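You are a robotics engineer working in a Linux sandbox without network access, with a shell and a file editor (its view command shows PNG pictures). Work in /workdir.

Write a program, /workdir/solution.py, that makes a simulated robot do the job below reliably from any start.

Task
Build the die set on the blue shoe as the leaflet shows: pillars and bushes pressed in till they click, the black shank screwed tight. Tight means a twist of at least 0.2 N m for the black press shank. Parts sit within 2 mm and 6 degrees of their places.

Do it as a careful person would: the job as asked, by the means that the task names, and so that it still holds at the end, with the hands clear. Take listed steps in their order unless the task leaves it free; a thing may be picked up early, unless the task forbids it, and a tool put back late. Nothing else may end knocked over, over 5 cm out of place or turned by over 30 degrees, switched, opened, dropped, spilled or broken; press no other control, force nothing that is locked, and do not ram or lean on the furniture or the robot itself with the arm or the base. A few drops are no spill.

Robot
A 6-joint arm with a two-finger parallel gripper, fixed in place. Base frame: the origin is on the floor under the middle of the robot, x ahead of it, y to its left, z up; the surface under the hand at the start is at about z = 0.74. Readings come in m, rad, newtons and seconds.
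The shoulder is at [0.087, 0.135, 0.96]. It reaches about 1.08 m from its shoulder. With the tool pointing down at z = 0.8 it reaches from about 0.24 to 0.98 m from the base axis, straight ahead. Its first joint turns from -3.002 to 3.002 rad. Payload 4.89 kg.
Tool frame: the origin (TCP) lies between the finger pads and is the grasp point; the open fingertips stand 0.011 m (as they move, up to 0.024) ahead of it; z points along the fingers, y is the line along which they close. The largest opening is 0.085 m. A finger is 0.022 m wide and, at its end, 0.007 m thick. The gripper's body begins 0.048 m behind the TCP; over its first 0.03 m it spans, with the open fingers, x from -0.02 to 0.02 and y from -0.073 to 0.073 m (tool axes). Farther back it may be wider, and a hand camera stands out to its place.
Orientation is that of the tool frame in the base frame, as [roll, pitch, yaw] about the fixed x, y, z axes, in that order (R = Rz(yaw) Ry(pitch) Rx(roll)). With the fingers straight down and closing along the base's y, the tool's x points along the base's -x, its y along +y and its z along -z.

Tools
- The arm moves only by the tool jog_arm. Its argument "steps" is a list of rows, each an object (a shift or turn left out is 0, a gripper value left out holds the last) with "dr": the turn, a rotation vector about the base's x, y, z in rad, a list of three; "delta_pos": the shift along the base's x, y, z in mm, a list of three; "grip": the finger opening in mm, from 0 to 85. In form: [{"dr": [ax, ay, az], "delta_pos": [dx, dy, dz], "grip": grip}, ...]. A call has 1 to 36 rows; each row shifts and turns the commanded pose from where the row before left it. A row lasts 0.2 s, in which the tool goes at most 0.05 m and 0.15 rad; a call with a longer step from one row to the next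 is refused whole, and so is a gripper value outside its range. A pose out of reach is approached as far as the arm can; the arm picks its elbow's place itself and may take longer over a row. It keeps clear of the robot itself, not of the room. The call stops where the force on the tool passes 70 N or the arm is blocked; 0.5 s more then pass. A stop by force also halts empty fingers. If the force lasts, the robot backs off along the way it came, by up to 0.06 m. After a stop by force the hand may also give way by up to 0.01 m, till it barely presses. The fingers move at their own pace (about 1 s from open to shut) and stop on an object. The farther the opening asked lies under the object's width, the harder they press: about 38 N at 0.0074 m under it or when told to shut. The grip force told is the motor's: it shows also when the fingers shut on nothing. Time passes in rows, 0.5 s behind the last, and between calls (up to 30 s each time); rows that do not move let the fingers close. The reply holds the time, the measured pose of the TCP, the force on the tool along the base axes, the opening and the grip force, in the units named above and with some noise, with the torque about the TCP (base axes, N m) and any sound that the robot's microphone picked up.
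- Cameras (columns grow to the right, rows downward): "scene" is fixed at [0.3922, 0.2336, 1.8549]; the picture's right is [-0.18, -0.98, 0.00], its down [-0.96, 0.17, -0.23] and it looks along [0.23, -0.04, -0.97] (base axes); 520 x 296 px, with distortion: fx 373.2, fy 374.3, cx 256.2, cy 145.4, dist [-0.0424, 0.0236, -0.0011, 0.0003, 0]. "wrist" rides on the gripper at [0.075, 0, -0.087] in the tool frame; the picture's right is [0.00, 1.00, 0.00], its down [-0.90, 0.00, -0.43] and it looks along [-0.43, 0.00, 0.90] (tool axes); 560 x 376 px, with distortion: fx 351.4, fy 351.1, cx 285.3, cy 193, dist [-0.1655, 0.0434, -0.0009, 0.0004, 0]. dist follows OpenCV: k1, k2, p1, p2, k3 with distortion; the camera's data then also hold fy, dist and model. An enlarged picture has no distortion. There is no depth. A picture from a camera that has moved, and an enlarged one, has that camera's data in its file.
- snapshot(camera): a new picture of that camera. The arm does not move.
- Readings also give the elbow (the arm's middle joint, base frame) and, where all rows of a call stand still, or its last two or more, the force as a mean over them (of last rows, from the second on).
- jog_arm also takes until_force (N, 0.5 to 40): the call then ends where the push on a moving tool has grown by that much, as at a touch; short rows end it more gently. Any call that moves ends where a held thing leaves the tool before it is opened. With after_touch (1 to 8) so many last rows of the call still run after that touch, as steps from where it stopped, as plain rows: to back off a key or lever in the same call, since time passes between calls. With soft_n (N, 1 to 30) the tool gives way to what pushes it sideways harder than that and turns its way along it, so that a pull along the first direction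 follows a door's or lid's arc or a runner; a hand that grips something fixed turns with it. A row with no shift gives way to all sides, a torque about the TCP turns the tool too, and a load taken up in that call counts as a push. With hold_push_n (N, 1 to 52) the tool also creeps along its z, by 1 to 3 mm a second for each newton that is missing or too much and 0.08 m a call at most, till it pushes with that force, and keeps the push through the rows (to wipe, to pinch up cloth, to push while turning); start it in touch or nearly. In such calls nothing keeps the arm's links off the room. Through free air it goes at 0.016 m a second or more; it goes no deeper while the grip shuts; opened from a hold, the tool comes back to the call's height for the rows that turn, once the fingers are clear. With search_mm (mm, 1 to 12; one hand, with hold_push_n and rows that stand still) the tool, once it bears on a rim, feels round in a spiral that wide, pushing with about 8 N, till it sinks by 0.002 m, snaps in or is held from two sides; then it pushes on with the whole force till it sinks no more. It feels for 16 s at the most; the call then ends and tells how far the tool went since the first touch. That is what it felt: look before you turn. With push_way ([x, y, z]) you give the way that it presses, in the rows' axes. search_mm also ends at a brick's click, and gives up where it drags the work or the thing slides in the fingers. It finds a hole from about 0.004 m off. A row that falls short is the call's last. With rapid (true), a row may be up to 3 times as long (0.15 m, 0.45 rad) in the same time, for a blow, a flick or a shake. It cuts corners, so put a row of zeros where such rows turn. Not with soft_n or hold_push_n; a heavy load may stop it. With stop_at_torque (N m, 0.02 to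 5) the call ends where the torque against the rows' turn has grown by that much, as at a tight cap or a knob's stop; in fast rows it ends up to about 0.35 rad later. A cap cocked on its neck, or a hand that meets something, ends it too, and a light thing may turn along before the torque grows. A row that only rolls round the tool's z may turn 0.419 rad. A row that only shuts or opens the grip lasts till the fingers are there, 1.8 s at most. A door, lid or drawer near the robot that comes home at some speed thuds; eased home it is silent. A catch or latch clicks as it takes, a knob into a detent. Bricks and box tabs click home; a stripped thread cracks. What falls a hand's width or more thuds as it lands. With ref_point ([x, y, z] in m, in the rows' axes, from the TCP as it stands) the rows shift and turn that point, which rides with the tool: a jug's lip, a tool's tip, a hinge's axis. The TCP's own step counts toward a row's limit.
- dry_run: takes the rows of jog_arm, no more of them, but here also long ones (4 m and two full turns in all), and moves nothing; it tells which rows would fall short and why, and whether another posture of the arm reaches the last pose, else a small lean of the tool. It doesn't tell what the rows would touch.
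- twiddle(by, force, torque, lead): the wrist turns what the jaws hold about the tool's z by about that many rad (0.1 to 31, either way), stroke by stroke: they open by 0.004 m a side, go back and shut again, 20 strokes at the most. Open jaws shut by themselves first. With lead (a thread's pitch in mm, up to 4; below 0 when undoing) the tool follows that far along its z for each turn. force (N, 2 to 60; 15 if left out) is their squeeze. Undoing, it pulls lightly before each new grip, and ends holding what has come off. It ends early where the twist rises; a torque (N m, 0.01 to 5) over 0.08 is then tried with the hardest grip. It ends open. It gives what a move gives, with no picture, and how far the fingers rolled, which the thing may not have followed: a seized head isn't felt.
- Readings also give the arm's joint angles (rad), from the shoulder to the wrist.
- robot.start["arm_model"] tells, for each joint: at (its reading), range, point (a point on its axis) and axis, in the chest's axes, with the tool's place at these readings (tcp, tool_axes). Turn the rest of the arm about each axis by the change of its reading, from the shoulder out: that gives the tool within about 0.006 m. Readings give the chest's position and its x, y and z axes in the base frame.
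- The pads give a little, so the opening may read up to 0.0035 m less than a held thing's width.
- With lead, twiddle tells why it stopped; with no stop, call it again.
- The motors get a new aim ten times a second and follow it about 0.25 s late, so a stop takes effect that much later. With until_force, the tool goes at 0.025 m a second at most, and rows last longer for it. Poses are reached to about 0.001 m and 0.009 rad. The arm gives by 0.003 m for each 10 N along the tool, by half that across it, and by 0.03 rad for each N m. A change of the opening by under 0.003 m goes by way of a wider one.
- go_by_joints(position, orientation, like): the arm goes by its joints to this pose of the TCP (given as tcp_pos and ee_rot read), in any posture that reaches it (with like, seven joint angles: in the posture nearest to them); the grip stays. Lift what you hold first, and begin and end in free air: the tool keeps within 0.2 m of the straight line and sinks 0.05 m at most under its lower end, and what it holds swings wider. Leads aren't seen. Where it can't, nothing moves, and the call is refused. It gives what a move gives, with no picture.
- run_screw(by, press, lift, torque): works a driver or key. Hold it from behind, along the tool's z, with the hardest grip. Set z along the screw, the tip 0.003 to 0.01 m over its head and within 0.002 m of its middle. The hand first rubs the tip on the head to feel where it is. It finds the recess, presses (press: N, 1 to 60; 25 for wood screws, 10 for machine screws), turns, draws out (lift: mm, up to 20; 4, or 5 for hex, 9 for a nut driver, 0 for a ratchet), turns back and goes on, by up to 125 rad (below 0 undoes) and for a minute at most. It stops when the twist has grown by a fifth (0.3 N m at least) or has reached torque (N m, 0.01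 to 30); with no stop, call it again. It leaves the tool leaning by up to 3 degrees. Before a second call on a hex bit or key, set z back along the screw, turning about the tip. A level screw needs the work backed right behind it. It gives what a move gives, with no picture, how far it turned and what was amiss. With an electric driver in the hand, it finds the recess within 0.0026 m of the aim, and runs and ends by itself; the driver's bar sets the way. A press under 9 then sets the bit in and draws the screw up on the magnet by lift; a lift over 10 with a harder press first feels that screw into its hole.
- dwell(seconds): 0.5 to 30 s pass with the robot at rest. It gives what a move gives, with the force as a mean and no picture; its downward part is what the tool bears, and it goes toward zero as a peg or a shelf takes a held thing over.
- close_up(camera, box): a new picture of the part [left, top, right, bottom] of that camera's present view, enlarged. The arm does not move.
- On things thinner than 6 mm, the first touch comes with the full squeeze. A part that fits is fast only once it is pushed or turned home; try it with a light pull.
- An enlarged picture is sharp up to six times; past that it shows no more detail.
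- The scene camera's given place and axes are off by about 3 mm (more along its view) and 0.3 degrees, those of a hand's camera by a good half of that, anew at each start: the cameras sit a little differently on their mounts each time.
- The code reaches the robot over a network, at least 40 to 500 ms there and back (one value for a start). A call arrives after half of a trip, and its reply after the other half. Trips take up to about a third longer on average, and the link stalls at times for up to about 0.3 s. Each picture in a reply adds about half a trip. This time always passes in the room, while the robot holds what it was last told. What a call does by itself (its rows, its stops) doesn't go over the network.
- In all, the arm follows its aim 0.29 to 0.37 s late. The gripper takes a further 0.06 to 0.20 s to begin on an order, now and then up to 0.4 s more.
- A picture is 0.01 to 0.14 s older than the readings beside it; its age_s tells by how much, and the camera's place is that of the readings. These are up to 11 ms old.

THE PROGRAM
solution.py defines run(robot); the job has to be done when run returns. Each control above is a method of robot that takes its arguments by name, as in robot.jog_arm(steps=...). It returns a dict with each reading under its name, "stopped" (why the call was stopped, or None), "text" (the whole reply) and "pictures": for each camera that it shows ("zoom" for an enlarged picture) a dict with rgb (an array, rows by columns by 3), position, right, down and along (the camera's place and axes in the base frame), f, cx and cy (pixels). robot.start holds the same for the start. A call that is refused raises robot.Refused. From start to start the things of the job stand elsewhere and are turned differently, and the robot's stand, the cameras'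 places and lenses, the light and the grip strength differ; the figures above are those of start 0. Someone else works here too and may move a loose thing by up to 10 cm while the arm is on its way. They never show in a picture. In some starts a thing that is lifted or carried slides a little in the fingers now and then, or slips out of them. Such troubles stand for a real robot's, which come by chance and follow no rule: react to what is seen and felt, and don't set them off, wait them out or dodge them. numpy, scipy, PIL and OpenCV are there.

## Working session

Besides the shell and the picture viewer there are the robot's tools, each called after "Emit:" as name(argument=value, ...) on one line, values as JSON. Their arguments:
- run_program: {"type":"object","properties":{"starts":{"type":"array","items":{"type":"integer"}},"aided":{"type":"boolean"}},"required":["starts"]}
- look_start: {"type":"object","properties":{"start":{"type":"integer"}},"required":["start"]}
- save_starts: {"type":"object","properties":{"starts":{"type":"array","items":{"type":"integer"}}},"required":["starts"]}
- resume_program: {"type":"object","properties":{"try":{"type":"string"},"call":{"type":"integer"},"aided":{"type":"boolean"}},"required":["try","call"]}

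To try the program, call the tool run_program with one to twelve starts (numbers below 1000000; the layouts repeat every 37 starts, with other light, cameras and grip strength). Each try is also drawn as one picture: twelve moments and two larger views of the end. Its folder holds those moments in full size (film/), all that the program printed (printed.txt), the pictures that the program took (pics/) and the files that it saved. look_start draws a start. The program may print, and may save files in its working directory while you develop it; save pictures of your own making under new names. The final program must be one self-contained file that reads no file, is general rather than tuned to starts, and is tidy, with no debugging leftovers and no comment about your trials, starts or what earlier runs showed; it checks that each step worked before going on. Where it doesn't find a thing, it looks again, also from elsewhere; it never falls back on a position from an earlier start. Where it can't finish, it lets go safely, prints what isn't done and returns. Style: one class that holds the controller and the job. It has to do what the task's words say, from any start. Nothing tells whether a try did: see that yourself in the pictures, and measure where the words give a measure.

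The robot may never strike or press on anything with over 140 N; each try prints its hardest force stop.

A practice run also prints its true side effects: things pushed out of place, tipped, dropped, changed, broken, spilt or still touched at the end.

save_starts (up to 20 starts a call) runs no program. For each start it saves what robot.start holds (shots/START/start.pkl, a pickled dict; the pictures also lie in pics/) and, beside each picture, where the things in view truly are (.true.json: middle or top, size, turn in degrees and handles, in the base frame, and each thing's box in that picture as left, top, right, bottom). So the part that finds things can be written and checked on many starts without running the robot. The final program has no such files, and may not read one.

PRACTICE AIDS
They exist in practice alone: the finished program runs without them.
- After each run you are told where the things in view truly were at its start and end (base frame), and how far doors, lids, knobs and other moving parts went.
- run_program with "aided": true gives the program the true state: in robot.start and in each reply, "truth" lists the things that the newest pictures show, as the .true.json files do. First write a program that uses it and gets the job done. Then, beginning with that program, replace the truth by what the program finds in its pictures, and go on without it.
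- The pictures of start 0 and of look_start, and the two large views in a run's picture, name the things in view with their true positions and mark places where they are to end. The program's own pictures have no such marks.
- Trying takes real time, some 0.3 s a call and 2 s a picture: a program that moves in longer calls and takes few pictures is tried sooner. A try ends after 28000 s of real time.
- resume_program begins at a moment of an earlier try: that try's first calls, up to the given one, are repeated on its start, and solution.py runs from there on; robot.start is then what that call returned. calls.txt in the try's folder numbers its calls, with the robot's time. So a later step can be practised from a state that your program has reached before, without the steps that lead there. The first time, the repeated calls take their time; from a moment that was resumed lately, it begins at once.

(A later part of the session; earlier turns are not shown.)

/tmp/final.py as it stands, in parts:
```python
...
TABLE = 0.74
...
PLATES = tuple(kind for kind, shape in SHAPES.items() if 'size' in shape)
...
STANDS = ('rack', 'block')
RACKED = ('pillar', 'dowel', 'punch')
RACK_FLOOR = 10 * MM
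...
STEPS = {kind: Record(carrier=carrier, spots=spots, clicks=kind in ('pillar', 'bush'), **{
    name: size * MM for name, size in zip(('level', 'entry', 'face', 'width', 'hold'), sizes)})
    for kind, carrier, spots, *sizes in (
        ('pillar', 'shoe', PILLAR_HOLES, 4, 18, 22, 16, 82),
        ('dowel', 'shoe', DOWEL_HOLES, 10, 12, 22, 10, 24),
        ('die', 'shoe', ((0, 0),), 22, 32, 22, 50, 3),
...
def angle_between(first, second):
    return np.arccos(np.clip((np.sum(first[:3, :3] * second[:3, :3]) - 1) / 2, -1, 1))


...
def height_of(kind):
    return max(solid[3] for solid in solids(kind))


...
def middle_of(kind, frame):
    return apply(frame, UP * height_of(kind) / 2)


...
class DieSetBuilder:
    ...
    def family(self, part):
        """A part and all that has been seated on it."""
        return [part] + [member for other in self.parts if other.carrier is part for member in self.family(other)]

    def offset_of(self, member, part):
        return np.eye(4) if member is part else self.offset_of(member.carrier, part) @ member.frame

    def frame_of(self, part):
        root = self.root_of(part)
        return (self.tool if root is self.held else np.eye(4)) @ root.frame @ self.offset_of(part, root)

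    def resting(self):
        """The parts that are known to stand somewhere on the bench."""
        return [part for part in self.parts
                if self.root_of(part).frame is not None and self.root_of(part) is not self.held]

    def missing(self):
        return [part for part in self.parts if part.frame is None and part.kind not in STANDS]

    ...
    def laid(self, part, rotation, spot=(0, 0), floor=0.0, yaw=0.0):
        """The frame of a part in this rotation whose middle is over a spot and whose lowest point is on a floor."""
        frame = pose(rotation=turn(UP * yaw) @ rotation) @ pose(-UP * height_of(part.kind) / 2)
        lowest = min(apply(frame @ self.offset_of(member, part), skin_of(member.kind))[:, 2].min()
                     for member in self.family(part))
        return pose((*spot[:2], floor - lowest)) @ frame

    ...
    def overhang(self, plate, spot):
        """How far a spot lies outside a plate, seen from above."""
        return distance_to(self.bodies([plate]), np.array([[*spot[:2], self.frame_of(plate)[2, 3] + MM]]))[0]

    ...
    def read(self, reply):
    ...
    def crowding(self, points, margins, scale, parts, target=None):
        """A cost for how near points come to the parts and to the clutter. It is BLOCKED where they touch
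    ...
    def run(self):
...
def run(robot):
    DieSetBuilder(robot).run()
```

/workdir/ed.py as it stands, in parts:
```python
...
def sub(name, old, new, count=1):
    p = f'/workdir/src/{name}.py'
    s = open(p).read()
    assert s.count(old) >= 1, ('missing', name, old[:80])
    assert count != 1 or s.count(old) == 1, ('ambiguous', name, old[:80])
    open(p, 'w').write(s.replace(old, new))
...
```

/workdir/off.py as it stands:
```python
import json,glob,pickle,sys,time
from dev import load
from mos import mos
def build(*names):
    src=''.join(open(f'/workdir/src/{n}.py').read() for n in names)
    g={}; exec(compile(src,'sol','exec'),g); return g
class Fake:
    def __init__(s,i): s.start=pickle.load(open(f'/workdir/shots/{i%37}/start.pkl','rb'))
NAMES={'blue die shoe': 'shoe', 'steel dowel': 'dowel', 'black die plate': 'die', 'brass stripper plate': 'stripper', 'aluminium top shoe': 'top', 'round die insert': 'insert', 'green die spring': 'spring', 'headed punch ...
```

```bash
cd /workdir; sed -n 330,640p src/f_job.py; cat src/z_tail.py
```

```text
            return plan

        def above(rise):
            return raised(self.frame_of(carrier) @ plan.slot @ inverse(part.frame), step.entry + rise)
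        plan = plan_now()
        self.locate(self.root_of(carrier), above(0.025))
        plan = plan_now()
        self.travel(above(0.02))
        in_hand = part.frame
        self.check_hold()
        if part.frame is not in_hand:
            plan = plan_now()
            self.travel(above(0.02))
        self.expect(self.root_of(carrier))
        self.glide(above(3 * MM), step=0.008)
        self.settle(above(3 * MM), part.frame[:3, 3])
        self.note('slot', part.kind, (self.frame_of(carrier) @ plan.slot)[:3, 3] / MM, 'short', plan.short / MM)  #D
        self.say('above')  #D
        return plan

    def gap(self, carrier, plan):
        """How far the held part is above its seat."""
        self.check_grip()
        return self.frame_of(self.held)[2, 3] - (self.frame_of(carrier) @ plan.slot)[2, 3]

    def ease_in(self, carrier, plan):
        """Lowers the held plate along its guides in steps so short that it barely presses, giving way to what it
        meets; a light push from the side would loosen its bushes."""
        self.jog([STILL] * 4)
        free = np.r_[self.force, self.moment[2]]
        for _ in range(80):
            gap = self.gap(carrier, plan)
            *aside, push, twist = np.r_[self.force, self.moment[2]] - free
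            if gap < (2.5 if push > 2.5 else 1) * MM:
                break
            threaded = gap < STEPS[self.held.kind].entry - 6 * MM
            pace = np.clip(gap / MM / 2, 1, 2.5) if threaded else 0.6
            shift = np.r_[np.clip(np.multiply(aside, 0.25), -0.4, 0.4) * (np.hypot(*aside) > 0.5),
                          np.interp(push, (0.7, 2.5, 5), (-pace, -pace / 6, 0.3))] * MM
            yaw = np.clip(0.04 * twist, -0.005, 0.005) * (abs(twist) > 0.06)
            self.note('  ease', self.frame_of(self.held)[:3, 3] / MM, np.r_[aside, push], twist, self.loosened, quiet=abs(push) < 1.5 and np.hypot(*aside) < 1.5)  #D
            self.glide(pose(self.aim[:3, 3] + shift, turn(UP * yaw) @ self.aim[:3, :3]), step=0.0013, rest=4)
        self.say('eased %d' % _)  #D

    def sink(self, carrier, plan, allowed, force):
        """Lowers the held part into its place and pushes it on, feeling for the hole if it bears on a rim.
        Gives the gap that is left, and whether it had to feel."""
        part, searches = self.held, 0
        for _ in range(5):
            if self.gap(carrier, plan) <= allowed or searches and self.force[2] > force / 3:
                break
            depth = self.gap(carrier, plan) - plan.short + 3 * MM
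            self.glide(raised(self.aim, -depth), step=0.004, until_force=force / 2)
            self.push_down(force)
            self.say('pushed')  #D
            if self.gap(carrier, plan) > allowed and self.force[2] > force / 3:
                self.push_down(force + 4, search_mm=3)
                self.say('searched')  #D
                searches += 1
        self.check_hold()
        gap = self.gap(carrier, plan)
        if gap > allowed:
            part.misses += 1
            raise Setback(f'the {part.kind} stopped {gap / MM:.0f} mm above its seat')
        return gap, searches > 0

    def seat(self, carrier, spot):
        """Puts the held part in its place."""
        part, step, clicks = self.held, STEPS[self.held.kind], self.clicks
        plan = self.offer(carrier, spot)
        if len(self.family(part)) > 1:
            self.ease_in(carrier, plan)
        allowed = min(plan.short + 5 * MM, step.entry - 3 * MM)
        gap, searched = self.sink(carrier, plan, allowed, 14 if step.clicks else 9)
        self.let_go(plan.opening, plan.slot, carrier)
        if searched:
            # Feeling for the hole may have pushed the carrier along.
            self.remeasure(self.root_of(carrier))
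        self.press_home(part, max(gap, 0.0), step.clicks and self.clicks == clicks)

    def press_home(self, part, gap, till_click):
        """Presses a part down by a gap, or till it clicks, and checks it. If it won't sit, it counts as loose again."""
        clicks = self.clicks
        for force in (18, 45):
            if gap > 1.5 * MM or till_click and self.clicks == clicks:
                gap = self.press(part, force, max(gap, 0.0))
        most = max(gap, 0.0) + 0.01
        seen = self.see_gap(part, most)
        if seen is None and self.remeasure(self.root_of(part)):
            seen = self.see_gap(part, most)
        if seen is None or gap < -4 * MM:
            self.lose(part)
        elif seen > 3.5 * MM or gap > 2.8 * MM:
            self.count_loose(part, seen)
        if part.carrier is None:
            raise Setback(f'the {part.kind} does not sit in its place')

    def press(self, part, force, proud):
        """Presses on a part with the fingertips, rocking it if it hangs on a rim, and tells how far it then stands
        above its seat."""
        opening = max(0.0, STEPS[part.kind].width - 10 * MM)
        top = apply(self.frame_of(part), UP * height_of(part.kind))
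        options = self.touch_poses(top, opening)
        tool = cheapest(options, lambda tool: self.approach_cost(raised(tool, 4 * MM), opening))[0]
        if tool is None:
            return proud
        self.touch(tool, opening, 5, proud)
        for shift in MM * np.array(((-1, 0, 0), (0, 1, 0), (1, 0, 0), (0, -1, 0))):
            if self.tool[2, 3] - tool[2, 3] > 5 * MM:
                self.push_down(4, [shift] * 4 + [-shift] * 4)
                self.say('rocked')  #D
        self.bear_down(force)
        gap = self.tool[2, 3] - tool[2, 3]
        self.say('pressed %.1f' % (gap / MM))  #D
        self.glide(raised(self.tool, 0.06), step=0.02)
        return gap

    def see_gap(self, part, most, handy=None):
        """Looks how far a part stands above the place where it is taken to be; None if it isn't seen there."""
        frame, points, unlike = self.frame_of(part), self.points_of(part), None
        spread = (0.3 * MM, 0.3 * MM, 2 * MM, 0.005, 0.003, 0.003)
        for _ in range(2):
            self.go_to_see(self.top_edges(part), backed(self.aim, 0.03) if handy is None else handy, unlike)
            sights = self.sights([self.look(np.vstack([points, points + most * UP]))], part)
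            place, fits = self.slider(part, frame), []
            for rise in np.arange(3 * MM, most + 3 * MM, 8 * MM):
                values = self.search(sights, place, rise * UP, [(0, 1), (0, 1), (4 * MM, 0.4 * MM)], 0.4 * MM)[0]
                fits.append(self.polish(sights, place, np.r_[values, 0, 0, 0], spread))
            values, quality = max(fits, key=lambda fit: fit[1])
            self.note('seated', part.kind, values / MM, quality, views=[sights[0].view], sights=sights, frame=place(values))  #D
            if quality > 0.38:
                return values[2]
            unlike = self.aim
        return None

    def twiddle(self, by, **options):
        """Turns the shank by its stem through an angle, or till it resists."""
        for _ in range(6):
            reply = self.read(self.robot.twiddle(by=float(np.clip(by, -31, 31)), force=25,
                                                 lead=PITCH_MM if by > 0 else -PITCH_MM, **options))
            self.aim = self.tool
            self.say('twiddled')  #D
            by -= reply['fingers rolled']
            if abs(by) < 1 or 'twist' in (reply['stopped'] or ''):
                break

    def wrench(self, width, earlier):
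        """One stroke with the fingers on the shank's flange, in steps that get shorter as it resists, or did so in
        the earlier stroke. Gives the lasting twist that the wrist felt; single readings are too noisy for that."""
        start, felt = self.aim, [0.0] * 5
        while angle_between(self.aim, start) < 1.2 and abs(self.opening - width) < 3.5 * MM:
            step = np.interp(max(*felt[-2:], earlier), (0.6 * TIGHT, TIGHT), (0.07, 0.015))
            self.glide(pose(self.aim[:3, 3], turn(-step * UP) @ self.aim[:3, :3]))
            felt.append(self.moment[2])
            slipping = np.sum(np.greater(felt, 1.2 * TIGHT)) > 24
            if np.median(felt[-5:]) > 2 * TIGHT or min(felt[-2:]) > 2.5 * TIGHT or slipping:
                break
        self.note('twist', angle_between(self.aim, start), np.array(felt[5:]).round(2) * 100, self.force, self.loosened)  #D
        return max(np.median(felt[-5:]), min(felt[-2:]))

    def tighten(self, shank):
        """Takes the shank by its flange, where the pads have the most leverage, and turns it on till it is tight.
        Gives the twist."""
        width, twist = 2 * radius_of('shank'), 0.0
        centre = apply(self.frame_of(shank), UP * (STEPS['shank'].entry + 1.2 * MM + fingertip(width)))
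        tool = pose(centre, tool_rotation(np.arctan2(centre[1], centre[0]) + 0.6))
        self.set_grip(width + 12 * MM)
        for _ in range(8):
            self.glide(raised(tool, 6 * MM), step=0.008)
            self.glide(tool, step=0.002, until_force=5)
            self.settle(tool, within=0.5 * MM)
            self.set_grip(0)
            self.say('flange')  #D
            earlier, twist = twist, self.wrench(width, twist)
            self.set_grip(width + 12 * MM)
            if twist > 2 * TIGHT or min(twist, earlier) > 1.2 * TIGHT:
                break
        return twist

    def screw(self, carrier, spot):
        """Sets the held shank into its hole and turns it in till it is tight. If it binds early, undoes it again."""
        part, step, plan = self.held, STEPS['shank'], self.offer(carrier, spot)
        self.sink(carrier, plan, step.entry - 2 * MM, 8)
        # Twiddling stops short of the seat, for it would bear down hard enough there to loosen a bush.
        self.twiddle(THREAD - 1.2, torque=1.25 * TIGHT)
        self.held, part.frame, part.carrier, stem = None, plan.slot, carrier, self.aim
        twist = self.tighten(part)
        self.withdraw(0.08)
        gap = self.see_gap(part, 8 * MM)
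        if gap is None:
            self.lose(part)
        elif twist > 1.1 * TIGHT and gap < 2.2 * MM:
            # The twist bears on bushes and pillars, and a pop may go unheard.
            self.loosened += 1
            return
        else:
            self.travel(backed(stem, 0.05), grip=plan.opening)
            self.glide(stem, step=0.005, until_force=10)
            self.twiddle(-1.3 * THREAD)
            self.set_grip(plan.opening)
            self.count_loose(part, step.entry / 2)
        raise Setback('the shank did not come tight on its seat')

    def open_places(self):
        """The kinds and spots of the parts that aren't seated yet, in the leaflet's order."""
        taken = [(part.kind, tuple(np.round(part.frame[:2, 3] / MM))) for part in self.parts if part.carrier]
        return [(kind, spot) for kind, step in STEPS.items() for spot in step.spots if (kind, spot) not in taken]

    def claim_stray(self, part, near=None):
        """Looks whether a missing part has fallen into one of its places, or into the one near a point.
        If so, and if its turn has come, presses it home."""
        step, places = STEPS[part.kind], self.open_places()
        carriers = [other for other in self.resting() if other.kind == step.carrier]
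        for carrier, spot in product(carriers, [spot for kind, spot in places if kind == part.kind]):
            slot, gap = upright(*np.multiply(spot, MM), step.level), None
            if near is None or np.linalg.norm((self.frame_of(carrier) @ slot)[:2, 3] - near[:2]) < 0.015:
                part.frame, part.carrier = slot, carrier
                with suppress(Setback):
                    gap = self.see_gap(part, step.entry)
            if gap is None:
                part.frame, part.carrier = None, None
                continue
            if part.kind == places[0][0] and part.kind != 'shank':
                self.press_home(part, gap + 2 * MM, step.clicks)
            else:
                self.count_loose(part, gap)
            return

    def find_strays(self):
        """Looks for the parts that have gone missing: where that happened, on the bench, and in their places."""
        strays = [part for part in self.missing() if part.last is not None]
        for part in strays:
            if part.kind in STEPS and self.held is None:
                self.claim_stray(part, part.last)
        if any(part.frame is None for part in strays):
            self.take_stock()
        for part in strays:
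            if part.kind in STEPS and self.held is None and part.frame is None:
                self.claim_stray(part)

    def press_again(self):
        """Presses the clicking parts home once more, for one may have popped loose."""
        loosened = self.loosened
        for part in reversed(self.resting()):
            if part.carrier and STEPS[part.kind].clicks:
                self.locate(self.root_of(part))
                self.press_home(part, 3 * MM, False)
        self.loosened -= loosened

    def recover(self):
        """After a setback: notes whether the part is still in the hand, and backs away."""
        with suppress(Setback):
            self.check_grip()
        self.aim = self.tool
        if self.held:
            self.lift_clear()
        elif self.tool[2, 3] < TABLE + 0.18:
            self.withdraw(0.05)

    def build(self):
        """Works through the open places, and tries again after each setback."""
        self.take_stock()
        self.front = min([0.6] + [self.frame_of(part)[0, 3] + 0.02 for part in self.resting()])
        setbacks = Counter()
        while self.open_places() or self.loosened:
            try:
                self.find_strays()
                level = all(is_upright(self.frame_of(part)) for part in self.resting() if part.carrier)
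                if self.loosened and level and self.held is None:
                    self.press_again()
                for kind, spot in self.open_places()[:1]:
                    carrier = self.find(STEPS[kind].carrier, loose=False)
                    self.sabotage(kind, carrier, spot)  #D
                    self.take(kind, carrier, spot)
                    if (kind, spot) in self.open_places()[:1]:
                        (self.screw if kind == 'shank' else self.seat)(carrier, spot)
            except (Setback, self.robot.Refused) as setback:
                print(f'Setback: {setback}.')
                self.note('SETBACK', setback)  #D
                self.recover()
                setbacks[len(self.open_places())] += 1
                if max(setbacks.values()) > 10:
                    raise Impasse('too many setbacks') from setback

    def finish(self):
        """Puts down whatever is still held and takes the hand away."""
        try:
            if self.held:
                self.set_down()
            self.travel(self.home)
        except (Setback, self.robot.Refused) as setback:
            print(f'While clearing away: {setback}.')
            self.recover()

    def run(self):
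        try:
            self.build()
            print('The die set is built.')
        except (Impasse, Setback, self.robot.Refused) as reason:
            print(f'Stopped: {reason}. Not done:', ', '.join(kind for kind, _ in self.open_places()))
        self.finish()


def run(robot):
    DieSetBuilder(robot).run()
```

```bash
cd /workdir; cat t15.py; ls; ls runs 2>/dev/null | tail -30
```

```text
from off import *
import os,re,numpy as np,cv2
from multiprocessing import Pool
globals().update(build('a_head','b_models','c_geom','d_class','e_survey','f_job','y_debug'))
def one(d):
    n=int(d.split('start')[1])
    class F:
        start=pickle.load(open(f'/workdir/shots/{n%37}/start.pkl','rb'))
    b=DieSetBuilder(F); b.opening=0.0
    def view(f):
        p=load(f); axes=np.c_[p['right'],p['down'],p['along']]
        b.tool=pose(p['position'],axes)@inverse(b.mounting)
        return b.view_of(p)
    fs=sorted(glob.glob(d+'/pics/*_wrist.png'),key=lambda f:int(os.path.basename(f).split('_')[0]))[1:19]
    flats=[b.flatten(view(f)) for f in fs]
    tot=b.stack(flats,0.0); np.save(f'/tmp/tot{n}.npy',tot.astype(np.float16))
    ymax=max(float(m) for m in re.findall(r'found \w+ \[ *[\d.]+ +(-?[\d.]+)',open(d+'/log.txt').read().split('MISSING')[0]))
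    c0=int((0.36-CORNER[1])/CELL)
    along=np.maximum(-tot[:,c0:,0],0); shown=tot[:,c0:,2]
    prof=cv2.dilate(along/(shown+0.7),np.ones((1,3)))[80:460].mean(0)
    k=prof.argmax(); y=0.36+k*CELL; rest=prof.copy(); rest[max(0,k-8):k+8]=0
    im=np.clip(along/(shown+0.7),0,1)*255; im=np.dstack([im,im,np.maximum(im,60*(shown<0.5))]).astype(np.uint8)[::-1,::-1]
    im=np.ascontiguousarray(im); cv2.putText(im,str(n),(5,20),0,0.6,(0,255,255),2)
    return n%37,n,ymax,y,prof[k],0.36+rest.argmax()*CELL,rest.max(),im
if __name__=='__main__':
    ds=sorted(glob.glob('/workdir/runs/04[23]_start*'))
    with Pool(2) as P: R=sorted(P.map(one,ds,1),key=lambda r:r[:2])
    for r in R: print('L%d s%d ymax %.0f edge %.3f (%.2f) next %.3f (%.2f)'%r[:7])
    ims=[r[7] for r in R][:22]; ims+=[0*ims[0]]*(22-len(ims))
    cv2.imwrite('/workdir/v/a.png',cv2.resize(np.vstack([np.hstack(ims[:11]),np.hstack(ims[11:])]),None,fx=0.75,fy=0.75,interpolation=cv2.INTER_AREA))
__pycache__
dev.py
ed.py
ev
exp1.py
lg
lib0.py
mk
mkfinal
mos.py
mount0.npy
off.py
old
pics
runs
shots
solution.py
src
start0
t1.py
t10.py
t11.py
t12.py
t13.py
t14.py
t15.py
t2.py
t3.py
t4.py
t5.py
t6.py
t7.py
t8.py
t9.py
v
vis.py
042_start18
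042_start74
042_start77
042_start79
042_start82
042_start86
042_start87
042_start89
042_start91
042_start92
043_start74
043_start75
043_start76
043_start78
043_start80
043_start81
043_start83
043_start84
043_start85
043_start88
043_start90
043_start91
044_start111
044_start113
044_start115
044_start117
044_start119
044_start121
044_start123
044_start125
```

```bash
cd /workdir; sed -n 420,482p src/d_class.py; grep -n "def hand_points" -A22 src/c_geom.py
```

```text
        return place(values), quality

    def viewpoint(self, target, distance, rotation):
        return pose(target - rotation @ apply(self.mounting, UP * distance), rotation)

    def top_edges(self, part):
        frame = self.frame_of(part)
        return self.plan_view(part, pose(rotation=frame[:3, :3]))[0] + frame[:3, 3]

    def go_to_see(self, points, handy=None, unlike=None):
        """Goes to a pose from which the points show well: the handy one if that will do, and on another side
        than the pose unlike."""
        points = points[::len(points) // 100 + 1]
        centre, size = points.mean(0), np.linalg.norm(np.ptp(points, axis=0))
        others, heading = self.bodies(self.resting()), np.arctan2(centre[1], centre[0])
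        options = [] if handy is None else [(0.0, handy)]
        for yaw, lean, farther, aside in product(np.arange(-3, 4) * np.pi / 4, (0, 0.3, 0.6), (0, 0.06, 0.12),
                                                 (0, -0.4, 0.4) if self.held else (0,)):
            rotation, distance = tool_rotation(heading + yaw, lean), 0.19 + size / 4 + farther
            tool = self.viewpoint(centre + distance * rotation @ (-0.12, aside, 0), distance, rotation)
            detour = angle_between(tool, self.aim if handy is None else handy)
            options.append((0.4 + 0.15 * detour + lean + 5 * farther + abs(aside), tool))

        def drawback(tool):
            cost = self.hazard(tool, self.opening, 10 * MM, loaded=True)
            if cost < BLOCKED:
                pixels = self.foresee(tool, points)
                screens = hand_bodies(tool, self.opening)[:10] + [(at, solids(kind)) for kind, at in self.load(tool)]
                lost = hidden(others + screens, points, self.lens.frame[:3, 3], -0.5 * MM)
                cost += 8 * max(0, np.mean(lost | (pixels < 10).any(1) | (pixels > self.lens.size - 10).any(1)) - 0.3)
            return cost + 3 * (unlike is not None and angle_between(tool, unlike) < 0.6)
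        tool = cheapest(options, drawback)[0]
        if tool is None:
            raise Setback(f'there is no place from which to look at {centre.round(2)}')
        self.travel(tool)

    def calibrate(self, shoe):
        """Finds how the hand camera sits on its mount from pictures of the shoe taken from several sides.
        Tells whether that worked; if not, what was taken for the shoe is doubted."""
        centre = apply(shoe.frame, UP * height_of('shoe'))
        heading, views = np.arctan2(centre[1], centre[0]), []
        for yaw, lean, nearest in ((-1.5, 0, 0.22), (0, 0.4, 0.3), (0, -0.25, 0.24), (0, 0, 0.2), (1.5, 0, 0.22),
                                   (2.4, 0, 0.22)):
            rotation = tool_rotation(heading + yaw, lean)
            tool, cost = cheapest([(10 * farther, self.viewpoint(centre, nearest + farther, rotation))
                                   for farther in (0, 0.03, 0.06, 0.1)], lambda tool: self.hazard(tool, 0, 10 * MM))
            if cost < 2:
                self.travel(tool)
                views.append(self.look(self.points_of(shoe)))
        slide = self.slider(shoe, shoe.frame)

        def place(values):
            self.mount_error = values[4:]
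            return slide(values[:4])
        sights, spread = self.sights(views, shoe), [3 * MM, 3 * MM, 1e-6, 0.02] + [3 * MM] * 3 + [0.005] * 3
        values, quality = self.polish(sights, place, np.zeros(10), spread, (12, 10, 8, 6, 4, 3, 2, 1.5, 1, 0.8, 0.8))
        self.calibrated = len(views) >= 3 and quality > 0.4
        shoe.frame = place(values * self.calibrated)
        self.note('calibrated', values / MM, quality, shoe.frame[:3, 3] / MM, np.degrees(yaw_of(shoe.frame)), len(views), views=views, sights=sights, frame=shoe.frame)  #D
        if not self.calibrated:
            self.doubted.append((shoe.kind, shoe.frame[:3, 3]))
            shoe.frame = None
        return self.calibrated
338:def hand_points(opening_mm):
339-    """Points on the hand in the tool's frame, densest on the fingertips, and a margin for each."""
340-    points, margins = [], []
341-    for index, (frame, pieces) in enumerate(hand_bodies(np.eye(4), opening_mm * MM)):
342-        spacing, margin = (6, 0) if index in (0, 1, 5, 6) else (12, 2) if index < 14 else (25, 5)
343-        points.append(apply(frame, skin(pieces, spacing * MM)))
344-        margins += [margin * MM] * len(points[-1])
345-    return np.vstack(points), np.array(margins)
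346-
347-
348-@cache
349-def grip_zone(kind):
350-    """The stretch of a turned part's axis along which it is as wide as the fingers take it."""
351-    return np.percentile([solid[2:] for solid in solids(kind) if abs(2 * solid[0] - STEPS[kind].width) < MM], (0, 100))
352-
353-
354-def in_fingers(kind, x, z, pitch):
355-    """The frame, in the tool's, of a part whose holding point lies at x, z between the pads."""
356-    return pose((x, 0, z), tool_rotation(0, pitch).T) @ pose(-UP * STEPS[kind].hold)
357-
358-
359-def holds(kind, pitch, up=None):
360-    """Ways, with costs, to have a part between the pads at a pitch. For a part that doesn't stand, up is the
```

```bash
cd /workdir; export PYTHONPATH=.; python3 - <<'E'
from ed import sub
import inspect,ed
print(inspect.getsource(ed))
E
sed -i "s/split('MISSING')\[0\]))/split('MISSING')[0]) or ['0'])/" t15.py; time timeout 400 python3 t15.py
```

```text
"""usage: from ed import sub; sub('f_job', old, new)"""
def sub(name, old, new, count=1):
    p = f'/workdir/src/{name}.py'
    s = open(p).read()
    assert s.count(old) >= 1, ('missing', name, old[:80])
    assert count != 1 or s.count(old) == 1, ('ambiguous', name, old[:80])
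    open(p, 'w').write(s.replace(old, new))
def method(name, meth, new):
    """replace a whole method/function"""
    import re
    p = f'/workdir/src/{name}.py'
    s = open(p).read()
    m = re.search(r'^( *)def %s\(' % meth, s, re.M)
    assert m, meth
    ind = m.group(1)
    rest = s[m.end():]
    n = re.search(r'\n\n+(?= {0,%d}(def |@|# ---|class ))' % len(ind), rest)
    end = m.end() + (n.start() if n else len(rest.rstrip('\n')))
    new = new.strip('\n')
    if not new:
        s = s[:m.start()] + s[end:].lstrip('\n')
    else:
        s = s[:m.start()] + new + s[end:]
    open(p, 'w').write(s)
Traceback (most recent call last):
  File "/workdir/t15.py", line 1, in <module>
    from off import *
  File "/workdir/off.py", line 2, in <module>
    from dev import load
  File "/workdir/dev.py", line 1, in <module>
    import json,cv2,numpy as np,glob,pickle
ModuleNotFoundError: No module named 'cv2'

real	0m0.072s
user	0m0.046s
sys	0m0.008s
```

```bash
cd /workdir; time timeout 500 python3 t15.py
```

```text
L0 s74 ymax 0 edge 0.366 (0.09) next 0.378 (0.08)
L0 s74 ymax 497 edge 0.367 (0.09) next 0.390 (0.08)
L1 s75 ymax 362 edge 0.370 (0.06) next 0.384 (0.05)
L2 s76 ymax 410 edge 0.435 (0.06) next 0.418 (0.05)
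L3 s77 ymax 512 edge 0.496 (0.06) next 0.535 (0.05)
L4 s78 ymax 352 edge 0.361 (0.06) next 0.430 (0.04)
L5 s79 ymax 292 edge 0.429 (0.04) next 0.393 (0.04)
L6 s80 ymax 402 edge 0.421 (0.07) next 0.400 (0.06)
L7 s81 ymax 343 edge 0.541 (0.05) next 0.444 (0.04)
L8 s82 ymax 400 edge 0.394 (0.06) next 0.417 (0.05)
L9 s83 ymax 530 edge 0.526 (0.07) next 0.461 (0.07)
L10 s84 ymax 470 edge 0.478 (0.07) next 0.492 (0.06)
L11 s85 ymax 227 edge 0.472 (0.06) next 0.496 (0.06)
L12 s86 ymax 396 edge 0.370 (0.05) next 0.396 (0.05)
L13 s87 ymax 346 edge 0.366 (0.06) next 0.378 (0.06)
L14 s88 ymax 355 edge 0.389 (0.06) next 0.363 (0.05)
L15 s89 ymax 334 edge 0.367 (0.06) next 0.461 (0.05)
L16 s90 ymax 401 edge 0.444 (0.05) next 0.417 (0.05)
L17 s91 ymax 512 edge 0.370 (0.06) next 0.535 (0.05)
L17 s91 ymax 512 edge 0.370 (0.06) next 0.547 (0.05)
L18 s18 ymax 472 edge 0.377 (0.06) next 0.389 (0.05)
L18 s92 ymax 473 edge 0.380 (0.07) next 0.366 (0.06)
real	0m25.300s
user	0m43.910s
sys	0m4.123s
```

```bash
cd /workdir; cp solution.py old/sol_044.py; python3 - <<'E'
from ed import sub
sub('d_class', """    room. It is None while the part's place isn't known; last is then where it went missing.
""", """    room. It is None while the part's place isn't known; last is then where it went missing, and its
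    ghost stands on the bench there to keep the hand off, in case it was only overlooked.
""")
sub('d_class', """        part.last, part.examined = middle_of(part.kind, self.frame_of(part)), []
""", """        frame = self.frame_of(part)
        part.last, part.examined = middle_of(part.kind, frame), []
        part.ghost = Record(kind=part.kind, carrier=None, frame=self.laid(part, frame[:3, :3], part.last, TABLE))
""")
sub('d_class', """        return self.crowding(points, np.pad(margins, (0, len(points) - len(margins))), scale, self.resting(), target)
""", """        parts = self.resting() + [part.ghost for part in self.missing() if part.last is not None]
        return self.crowding(points, np.pad(margins, (0, len(points) - len(margins))), scale, parts, target)
""")
sub('d_class', "self.front, self.wall = 0.6, 0.47", "self.front, self.wall = 0.6, 0.42")
sub('e_survey', """        plates = [other for other in self.resting() if other.kind in PLATES and self.overhang(other, spot) < 0.02]
        floors = {0.0} | {round(floor, 4) for floor, _ in self.floors(part.kind, plates)}
""", """        supports = [other for other in self.resting() if self.overhang(other, spot) < 0.02
                    and (other.kind in PLATES or part.kind in PLATES and other.carrier is None)]
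        floors = {0.0} | {round(floor, 4) for floor, _ in self.floors(part.kind, supports)}
""")
sub('e_survey', """    def floors(self, kind, plates):
        \"\"\"The heights over the bench at which a kind may stand on each of the plates, or in a hole of it.\"\"\"
        found = []
        for plate in plates:
            top = self.frame_of(plate)[2, 3] + height_of(plate.kind) - TABLE
            found.append((top, plate))
            if kind == 'shank':
                found.append((top - STEPS[kind].entry, plate))
            elif kind in RACKED and plate.kind in STANDS:
                found.append((RACK_FLOOR, plate))
""", """    def floors(self, kind, supports):
        \"\"\"The heights over the bench at which a kind may stand on each of the supports, or in a hole of it.\"\"\"
        found = []
        for support in supports:
            top = self.frame_of(support)[2, 3] + height_of(support.kind) - TABLE
            found.append((top, support))
            if kind == 'shank':
                found.append((top - STEPS[kind].entry, support))
            elif kind in RACKED and support.kind in STANDS:
                found.append((RACK_FLOOR, support))
""")
E
grep -n "\.last\b" src/[d-f]*.py; cat mk; cat src/y_debug.py; diff <(./mkfinal /tmp/final.py >/dev/null; cat src/{a_head,b_models,c_geom,d_class,e_survey,f_job,y_debug,z_tail}.py) old/sol_044.py; ./mkfinal /tmp/final.py
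```

```text
src/d_class.py:71:        part.last, part.examined = middle_of(part.kind, frame), []
src/d_class.py:72:        part.ghost = Record(kind=part.kind, carrier=None, frame=self.laid(part, frame[:3, :3], part.last, TABLE))
src/d_class.py:209:        parts = self.resting() + [part.ghost for part in self.missing() if part.last is not None]
src/e_survey.py:142:            sides = 2 if kind in PLATES and part.last is not None else 1
src/e_survey.py:168:        if part.last is not None:
src/e_survey.py:169:            found += [(0.3, part.last[:2] + offset) for offset in product(0.035 * np.arange(-2, 3), repeat=2)]
src/e_survey.py:170:            found = [(rank - min(np.linalg.norm(spot - part.last[:2]), 0.15), spot) for rank, spot in found]
src/e_survey.py:290:            if part.last is not None:
src/e_survey.py:292:                    self.examine(part, part.last)
src/e_survey.py:297:            part.last = None
src/f_job.py:560:        strays = [part for part in self.missing() if part.last is not None]
src/f_job.py:563:                self.claim_stray(part, part.last)
#!/bin/bash
cd /workdir; cat src/{a_head,b_models,c_geom,d_class,e_survey,f_job,y_debug,z_tail}.py > solution.py; python3 -m py_compile solution.py && python3 -m pyflakes solution.py 2>/dev/null; wc -l solution.py

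    def say(self, tag):
        r = self.reply
        extra = [l for l in r['text'].split('\n') if not l.startswith(('clock', 'tcp_pos', 'ee_rot', 'force', 'mean force', 'moment', 'opening', 'grip_force', 'joint', 'elbow', 'chest', 'stops so'))]
        extra = [l.replace("the force on the tool changed by as much as was asked; the commanded pose now lies on the row's line, as far along as the tool got", 'TOUCH') for l in extra]
        pos = self.frame_of(self.held)[:3, 3] if self.held else self.tool[:3, 3]
        self.note(tag, pos / MM, self.force, r['moment'], 'open %.1f' % (r['opening'] / MM), r['grip_force'], *extra)

    def draw_map(self):
        im = cv2.applyColorMap((np.clip(self.clutter / 0.27, 0, 1) * 255).astype(np.uint8), cv2.COLORMAP_JET)
        im[self.clutter == 0] = 0
        for part in self.resting():
            for u, v in ((apply(self.frame_of(part), skin(solids(part.kind), 2 * MM))[:, :2] - CORNER) / CELL).astype(int):
                cv2.circle(im, (int(v), int(u)), 0, (255, 255, 255))
        cv2.imwrite(f'map{self.surveys}.png', im[::-1, ::-1])
        self.note('MISSING', [p.kind for p in self.parts if p.frame is None])

    def note(self, *words, views=(), sights=(), frame=None, quiet=False):
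        import time
        if quiet:
            return
        text = ' '.join(np.array2string(w, precision=1, suppress_small=True) if isinstance(w, np.ndarray) else f'{w:.2f}' if isinstance(w, float) else str(w) for w in words)
        names = []
        for view in views:
            self.drawn = getattr(self, 'drawn', 0) + 1
            im = np.ascontiguousarray((255 * (view.rgb[:, :, ::-1] / 255) ** 0.75).astype(np.uint8))
            for sight in sights:
                if sight.view is view:
                    for u, v in self.outline(sight, frame @ sight.offset).pixels:
                        im[int(round(v)), int(round(u))] = (0, 0, 255)
            cv2.putText(im, text[:70], (3, 368), 0, 0.45, (0, 255, 255), 1)
            cv2.imwrite(f'd{self.drawn:03d}.jpg', im, [cv2.IMWRITE_JPEG_QUALITY, 88])
            names.append(f'd{self.drawn:03d}')
        with open('log.txt', 'a') as f:
            f.write(f"{self.reply.get('clock', 0):6.1f} c{time.process_time():.0f} {text} {' '.join(names)}\n")

    def sabotage(self, kind, carrier, spot):
        pass
474,475c474
<     room. It is None while the part's place isn't known; last is then where it went missing, and its
<     ghost stands on the bench there to keep the hand off, in case it was only overlooked.
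---
>     room. It is None while the part's place isn't known; last is then where it went missing.
499c498
<         self.front, self.wall = 0.6, 0.42
---
>         self.front, self.wall = 0.6, 0.47
529,531c528
<         frame = self.frame_of(part)
<         part.last, part.examined = middle_of(part.kind, frame), []
<         part.ghost = Record(kind=part.kind, carrier=None, frame=self.laid(part, frame[:3, :3], part.last, TABLE))
---
>         part.last, part.examined = middle_of(part.kind, self.frame_of(part)), []
668,669c665
<         parts = self.resting() + [part.ghost for part in self.missing() if part.last is not None]
<         return self.crowding(points, np.pad(margins, (0, len(points) - len(margins))), scale, parts, target)
---
>         return self.crowding(points, np.pad(margins, (0, len(points) - len(margins))), scale, self.resting(), target)
1070,1071c1066,1067
<     def floors(self, kind, supports):
<         """The heights over the bench at which a kind may stand on each of the supports, or in a hole of it."""
---
>     def floors(self, kind, plates):
>         """The heights over the bench at which a kind may stand on each of the plates, or in a hole of it."""
1073,1075c1069,1071
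<         for support in supports:
<             top = self.frame_of(support)[2, 3] + height_of(support.kind) - TABLE
<             found.append((top, support))
---
>         for plate in plates:
>             top = self.frame_of(plate)[2, 3] + height_of(plate.kind) - TABLE
>             found.append((top, plate))
1077,1079c1073,1075
<                 found.append((top - STEPS[kind].entry, support))
<             elif kind in RACKED and support.kind in STANDS:
<                 found.append((RACK_FLOOR, support))
---
>                 found.append((top - STEPS[kind].entry, plate))
>             elif kind in RACKED and plate.kind in STANDS:
>                 found.append((RACK_FLOOR, plate))
1150,1152c1146,1147
<         supports = [other for other in self.resting() if self.overhang(other, spot) < 0.02
<                     and (other.kind in PLATES or part.kind in PLATES and other.carrier is None)]
<         floors = {0.0} | {round(floor, 4) for floor, _ in self.floors(part.kind, supports)}
---
>         plates = [other for other in self.resting() if other.kind in PLATES and self.overhang(other, spot) < 0.02]
>         floors = {0.0} | {round(floor, 4) for floor, _ in self.floors(part.kind, plates)}
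1303c1298
<                 costs.append(3 * (1 - rest[2, 2]))
---
>                 costs.append(3 * (1 - self.evil * rest[2, 2]))
1460c1455
<                 cost += 6 * (1 - rest[2, 2]) + 0.05 * angle_between(tool, self.aim) + frame[:2, 2] @ unit(spot[:2])
---
>                 cost += 6 * (1 - self.evil * rest[2, 2]) + 0.05 * angle_between(tool, self.aim) + self.evil * frame[:2, 2] @ unit(spot[:2])
1950a1946,1948
>     evil = 1
>     todo = None
> 
1952c1950,1967
<         pass
---
>         if self.todo is None:
>             k = int(abs(self.parts[0].frame[0, 3]) * 1e4) % 3
>             self.todo = [['pillar', 'insert', 'bush', 'shank'], ['dowel', 'spring', 'punch', 'top'], ['die', 'spring', 'bush', 'punch']][k]
>             print('SABOTAGE', self.todo)
>         if kind not in self.todo or self.held:
>             return
>         self.todo.remove(kind)
>         part = self.find(kind)
>         try:
>             self.evil = -1
>             for _ in range(1 if kind in REVERSIBLE or kind == 'shank' else 2):
>                 if self.pick(part):
>                     self.set_down()
>                     self.note('SABOTAGED', kind, np.degrees(np.arccos(part.frame[2, 2].round(6))))
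>             self.lose(part)
>         finally:
>             self.evil = 1
>         self.find_strays()
1882 /tmp/final.py
unused def __init__
attrs never read set()
undefined set()
self attrs undefined set()
```

```bash
cd /workdir; python3 - <<'E'
from ed import sub
sub('d_class', """    room. It is None while the part's place isn't known; last is then where it went missing, and its
    ghost stands on the bench there to keep the hand off, in case it was only overlooked.
""", """    room. It is None while the part's place isn't known; last is then where it went missing, and ghosts
    of it and of what it carries stand on the bench there to keep the hand off, in case it was overlooked.
""")
sub('d_class', """        part.ghost = Record(kind=part.kind, carrier=None, frame=self.laid(part, frame[:3, :3], part.last, TABLE))
""", """        frame = self.laid(part, frame[:3, :3], part.last, TABLE)
        part.ghosts = [Record(kind=member.kind, frame=frame @ self.offset_of(member, part), carrier=None)
                       for member in self.family(part)]
""")
sub('d_class', """[part.ghost for part in self.missing() if part.last is not None]""", """[ghost for part in self.missing() if part.last is not None for ghost in part.ghosts]""")
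E
./mkfinal /tmp/final.py; ./mk
python3 - <<'E'
old=open('/workdir/old/sol_044.py').read(); s=open('/workdir/solution.py').read()
s=s.replace("costs.append(3 * (1 - rest[2, 2]))","costs.append(3 * (1 - self.evil * rest[2, 2]))")
s=s.replace("cost += 6 * (1 - rest[2, 2]) + 0.05 * angle_between(tool, self.aim) + frame[:2, 2]","cost += 6 * (1 - self.evil * rest[2, 2]) + 0.05 * angle_between(tool, self.aim) + self.evil * frame[:2, 2]")
a=old[old.index("    evil = 1\n    todo"):old.index("\n\ndef run(robot)")]
i=s.index("    def sabotage"); j=s.index("\n\ndef run(robot)")
open('/workdir/solution.py','w').write(s[:i]+a+s[j:])
E
python3 -m py_compile solution.py; tail -32 solution.py
```

```text
1884 /tmp/final.py
unused def __init__
attrs never read set()
undefined set()
self attrs undefined set()
1958 solution.py
            cv2.putText(im, text[:70], (3, 368), 0, 0.45, (0, 255, 255), 1)
            cv2.imwrite(f'd{self.drawn:03d}.jpg', im, [cv2.IMWRITE_JPEG_QUALITY, 88])
            names.append(f'd{self.drawn:03d}')
        with open('log.txt', 'a') as f:
            f.write(f"{self.reply.get('clock', 0):6.1f} c{time.process_time():.0f} {text} {' '.join(names)}\n")

    evil = 1
    todo = None

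    def sabotage(self, kind, carrier, spot):
        if self.todo is None:
            k = int(abs(self.parts[0].frame[0, 3]) * 1e4) % 3
            self.todo = [['pillar', 'insert', 'bush', 'shank'], ['dowel', 'spring', 'punch', 'top'], ['die', 'spring', 'bush', 'punch']][k]
            print('SABOTAGE', self.todo)
        if kind not in self.todo or self.held:
            return
        self.todo.remove(kind)
        part = self.find(kind)
        try:
            self.evil = -1
            for _ in range(1 if kind in REVERSIBLE or kind == 'shank' else 2):
                if self.pick(part):
                    self.set_down()
                    self.note('SABOTAGED', kind, np.degrees(np.arccos(part.frame[2, 2].round(6))))
            self.lose(part)
        finally:
            self.evil = 1
        self.find_strays()


def run(robot):
    DieSetBuilder(robot).run()
```

Emit:
run_program(starts=[111,121,125])

```text
start 111: the program ran to its end; ended at 1535 s after 935 calls; force stops 0; side effects: none; picture: runs/045_start111/film.png
truly, at the start (base frame, m): blue die shoe middle [0.595, 0.167, 0.751], turned -104.0 degrees; steel dowel middle [0.81, 0.383, 0.772], turned -66.0 degrees; steel dowel middle [0.828, 0.343, 0.772], turned -66.0 degrees; black die plate middle [0.756, 0.198, 0.747], turned 11.0 degrees; brass stripper plate middle [0.484, 0.394, 0.746], turned 42.0 degrees; aluminium top shoe middle [0.562, -0.197, 0.749], turned 115.0 degrees; round die insert middle [0.825, -0.078, 0.747], turned -104.0 degrees; green die spring middle [0.444, 0.497, 0.765], turned -54.0 degrees; headed punch middle [0.472, 0.041, 0.765], turned 124.0 degrees; round die insert middle [0.675, -0.21, 0.747], turned -166.0 degrees; green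 die spring middle [0.572, 0.561, 0.765], turned -50.0 degrees; headed punch middle [0.851, -0.154, 0.765], turned -177.0 degrees; guide pillar middle [0.773, 0.468, 0.806], turned -66.0 degrees; guide pillar middle [0.792, 0.426, 0.806], turned -66.0 degrees; bronze guide bush middle [0.575, 0.024, 0.753], turned 80.0 degrees; bronze guide bush middle [0.83, -0.296, 0.753], turned 168.0 degrees
truly, at the end (base frame, m): blue die shoe middle [0.595, 0.167, 0.751], turned -104.0 degrees; black die plate middle [0.595, 0.167, 0.769], turned 76.0 degrees; brass stripper plate middle [0.595, 0.167, 0.782], turned 76.0 degrees; aluminium top shoe middle [0.595, 0.167, 0.821], turned -104.0 degrees; green die spring middle [0.579, 0.103, 0.787], turned -44.0 degrees; green die spring middle [0.611, 0.231, 0.787], turned -35.0 degrees; guide pillar middle [0.61, 0.231, 0.8], turned -65.0 degrees; guide pillar middle [0.579, 0.103, 0.8], turned -67.0 degrees; bronze guide bush middle [0.611, 0.231, 0.827], turned -139.0 degrees; bronze guide bush middle [0.579, 0.103, 0.827], turned -57.0 degrees; black press shank middle [0.595, 0.167, 0.847], turned -46.0 degrees; short beech block middle [0.717, -0.045, 0.754], turned -90.0 degrees
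SABOTAGE ['dowel', 'spring', 'punch', 'top']
Setback: the spring stopped 86 mm above its seat.
Setback: the spring stopped 87 mm above its seat.
Setback: the bush has been moved.
Setback: the bush is not where it was seen.
The die set is built.

start 121: the program ran to its end; ended at 1503 s after 867 calls; force stops 0; side effects: none; picture: runs/045_start121/film.png
truly, at the start (base frame, m): blue die shoe middle [0.659, 0.037, 0.751], turned 112.0 degrees; black die plate middle [0.683, 0.47, 0.747], turned -20.0 degrees; brass stripper plate middle [0.55, 0.253, 0.746], turned 100.0 degrees; aluminium top shoe middle [0.667, -0.179, 0.749], turned -14.0 degrees; round die insert middle [0.614, -0.274, 0.747], turned -29.0 degrees; green die spring middle [0.707, 0.35, 0.765], turned -47.0 degrees; round die insert middle [0.764, -0.37, 0.747], turned -115.0 degrees; green die spring middle [0.689, 0.286, 0.765], turned -97.0 degrees; headed punch middle [0.812, -0.545, 0.765], turned -25.0 degrees; guide pillar middle [0.894, 0.288, 0.806], turned -122.0 degrees; guide pillar middle [0.869, 0.249, 0.806], turned -122.0 degrees; bronze guide bush middle [0.759, -0.512, 0.753], turned -99.0 degrees; bronze guide bush middle [0.952, -0.225, 0.753], turned 5.0 degrees; black press shank middle [0.836, -0.013, 0.766], turned 76.0 degrees; short beech block middle [0.817, -0.245, 0.754], turned -90.0 degrees; inner ring middle [0.727, -0.585, 0.756], turned -90.0 degrees
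truly, at the end (base frame, m): blue die shoe middle [0.659, 0.037, 0.751], turned 112.0 degrees; black die plate middle [0.659, 0.037, 0.769], turned -68.0 degrees; brass stripper plate middle [0.659, 0.037, 0.782], turned 112.0 degrees; aluminium top shoe middle [0.659, 0.037, 0.821], turned -69.0 degrees; green die spring middle [0.683, -0.025, 0.787], turned -94.0 degrees; headed punch middle [0.664, 0.024, 0.804], turned 8.0 degrees; guide pillar middle [0.684, -0.025, 0.8], turned 78.0 degrees; bronze guide bush middle [0.683, -0.025, 0.827], turned -125.0 degrees; short beech block middle [0.817, -0.245, 0.754], turned -90.0 degrees; inner ring middle [0.727, -0.585, 0.756], turned -90.0 degrees
SABOTAGE ['pillar', 'insert', 'bush', 'shank']
Setback: the pillar has been moved.
Setback: the pillar is not where it was seen.
The die set is built.

start 125: the program ran to its end; ended at 1544 s after 833 calls; force stops 0; side effects: none; picture: runs/045_start125/film.png
truly, at the start (base frame, m): blue die shoe middle [0.683, -0.081, 0.751], turned 163.0 degrees; black die plate middle [0.894, -0.176, 0.747], turned -126.0 degrees; brass stripper plate middle [0.991, 0.132, 0.746], turned 4.0 degrees; aluminium top shoe middle [0.62, -0.323, 0.749], turned -76.0 degrees; round die insert middle [0.813, -0.23, 0.747], turned 31.0 degrees; green die spring middle [0.742, 0.356, 0.765], turned -122.0 degrees; headed punch middle [0.836, -0.084, 0.765], turned -70.0 degrees; round die insert middle [0.845, -0.513, 0.747], turned -128.0 degrees; green die spring middle [0.916, 0.278, 0.765], turned -138.0 degrees; headed punch middle [0.695, -0.278, 0.765], turned -122.0 degrees; guide pillar middle [0.854, 0.19, 0.806], turned -94.0 degrees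; guide pillar middle [0.851, 0.144, 0.806], turned -94.0 degrees; bronze guide bush middle [0.781, -0.375, 0.753], turned -44.0 degrees; bronze guide bush middle [0.743, -0.495, 0.753], turned -42.0 degrees; black press shank middle [0.836, -0.619, 0.766], turned -40.0 degrees
truly, at the end (base frame, m): blue die shoe middle [0.684, -0.081, 0.751], turned 163.0 degrees; black die plate middle [0.683, -0.081, 0.769], turned -17.0 degrees; brass stripper plate middle [0.684, -0.081, 0.782], turned -17.0 degrees; aluminium top shoe middle [0.684, -0.081, 0.821], turned -17.0 degrees; green die spring middle [0.747, -0.1, 0.787], turned 176.0 degrees; green die spring middle [0.62, -0.062, 0.787], turned -139.0 degrees; guide pillar middle [0.62, -0.062, 0.8], turned -97.0 degrees; guide pillar middle [0.747, -0.1, 0.8], turned 55.0 degrees; bronze guide bush middle [0.747, -0.101, 0.827], turned 35.0 degrees; bronze guide bush middle [0.621, -0.062, 0.827], turned 16.0 degrees; black press shank middle [0.684, -0.081, 0.847], turned -45.0 degrees
SABOTAGE ['pillar', 'insert', 'bush', 'shank']
Setback: the insert cannot be seated as it lies in the fingers.
The die set is built.
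```

```bash
cd /workdir; ./mkfinal; cp solution.py old/sol_046_final.py; grep -n "spring" runs/045_start111/log.txt | cut -c1-170 | head -50; tail -8 runs/045_start121/log.txt | cut -c1-200
```

```text
1884 solution.py
unused def __init__
attrs never read set()
undefined set()
self attrs undefined set()
8:  68.6 c27   found spring [443.7 496.9 740. ] 0.82 
10:  68.6 c27   found spring [571.3 561.3 740. ] 0.71 
110: 495.9 c115 grasp spring 8.52 [  7.   23.2 500. ] 46.00 
111: 519.3 c115 measure spring [0.5 0.7 0.  0. ] 0.56 d043
112: 519.3 c137 grasp spring 8.50 [  7.   23.2 500. ] 46.00 
114: 550.1 c137 measure spring [ 0.3  2.6 -0.   0. ] 0.44 d044
117: 566.6 c138 SABOTAGED spring 90.00 
118: 572.6 c139 examine spring [483.7 420. ] rest 0.52 [485.2 420.9 755.9] 90.00 d045 d046
119: 572.6 c139 grasp spring 3.75 [ -2.9  13.3 800. ] 46.00 
120: 577.6 c140 measure spring [-0.3  0.3 -0.   9.8] 0.46 d047
121: 577.6 c140 grasp spring 3.70 [ -2.9  13.3 800. ] 46.00 
122: 580.5 c140 expect spring 0.43 368 d048
124: 585.2 c140 measure spring [ 1.8  0.8  0.  44.3] 0.64 d049
126: 587.3 c140 SLID spring [-2.5  5.9 54.8] 0.43 0.65 d050
128: 595.2 c141 hold spring [ 0.7 -0.3 -8. ] 0.37 0.63 d052
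129: 599.1 c142 slot spring [578.7 102.9 762. ] short 0.00 
133: 607.7 c142 hold spring [  1.5  -1.3 -81. ] 0.25 0.67 d053
134: 607.7 c142 SETBACK the spring stopped 86 mm above its seat 
136: 618.4 c143 hold spring [  1.4  -0.9 -76.9] 0.26 0.66 d055
137: 622.3 c143 slot spring [578.7 102.9 762. ] short 0.00 
141: 633.4 c143 hold spring [  1.5  -1.6 -51.9] 0.39 0.63 d056
142: 633.4 c143 SETBACK the spring stopped 87 mm above its seat 
143: 638.1 c144 hold spring [  1.8  -1.9 -57.4] 0.36 0.68 d057
145: 647.4 c144 measure spring [-0.5 -1.6 -0.   0. ] 0.60 d058
147: 656.1 c145 measure spring [-0.8  1.2 -0.  -0. ] 0.50 d059
150: 663.3 c147 SLID spring [ -1.9   5.2 -38.3] 0.20 0.58 d061
151: 669.6 c147 slot spring [578.7 102.9 762. ] short 0.00 
156: 686.7 c147 hold spring [  1.8  -2.1 -11.5] 0.38 0.71 d062
158: 694.9 c148 seated spring [ 0.1  0.6 -0.7  0.   0.1  1.5] 0.89 d064
159: 699.3 c149 measure spring [ 0.7 -0.4 -0.   0. ] 0.61 d065
161: 707.4 c150 measure spring [ 0.8  0.6 -0.  -0. ] 0.47 d066
164: 719.3 c152 slot spring [610.2 230.3 762. ] short 0.00 
169: 739.1 c153 seated spring [ 0.1  0.4  0.9  0.  -1.7 -0.5] 0.82 d068
1464.2 c297 pressed -0.6 [634.7  99.3 863.6] [-3.3  0.3 16.9] [0.03, 0.08, -0.05] open 20.0 1.80 
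1467.0 c297 seated bush [ 0.5 -0.3 -0.  -0.   0.4  1.1] 0.66 d111
1468.9 c298 measure shoe [ 0.2  0.3 -0.  -1.7] 0.71 d112
1480.0 c298 pressed 0.1 [634.8  98.3 880.1] [-3.9  0.2 16.8] [0.02, 0.11, -0.01] open 7.2 1.50 
1482.8 c298 seated pillar [ 0.1 -0.   0.3  0.   1.   0.6] 0.65 d113
1484.5 c299 measure shoe [-0.  -0.1  0.  -2.7] 0.69 d114
1496.6 c299 pressed 0.2 [683.3 -24.6 880.2] [-3.8  1.1 16.5] [0.02, 0.07, 0.01] open 7.0 1.20 
1499.4 c299 seated pillar [ 0.1 -0.1  0.7  0.   0.5  1.1] 0.62 d115
```

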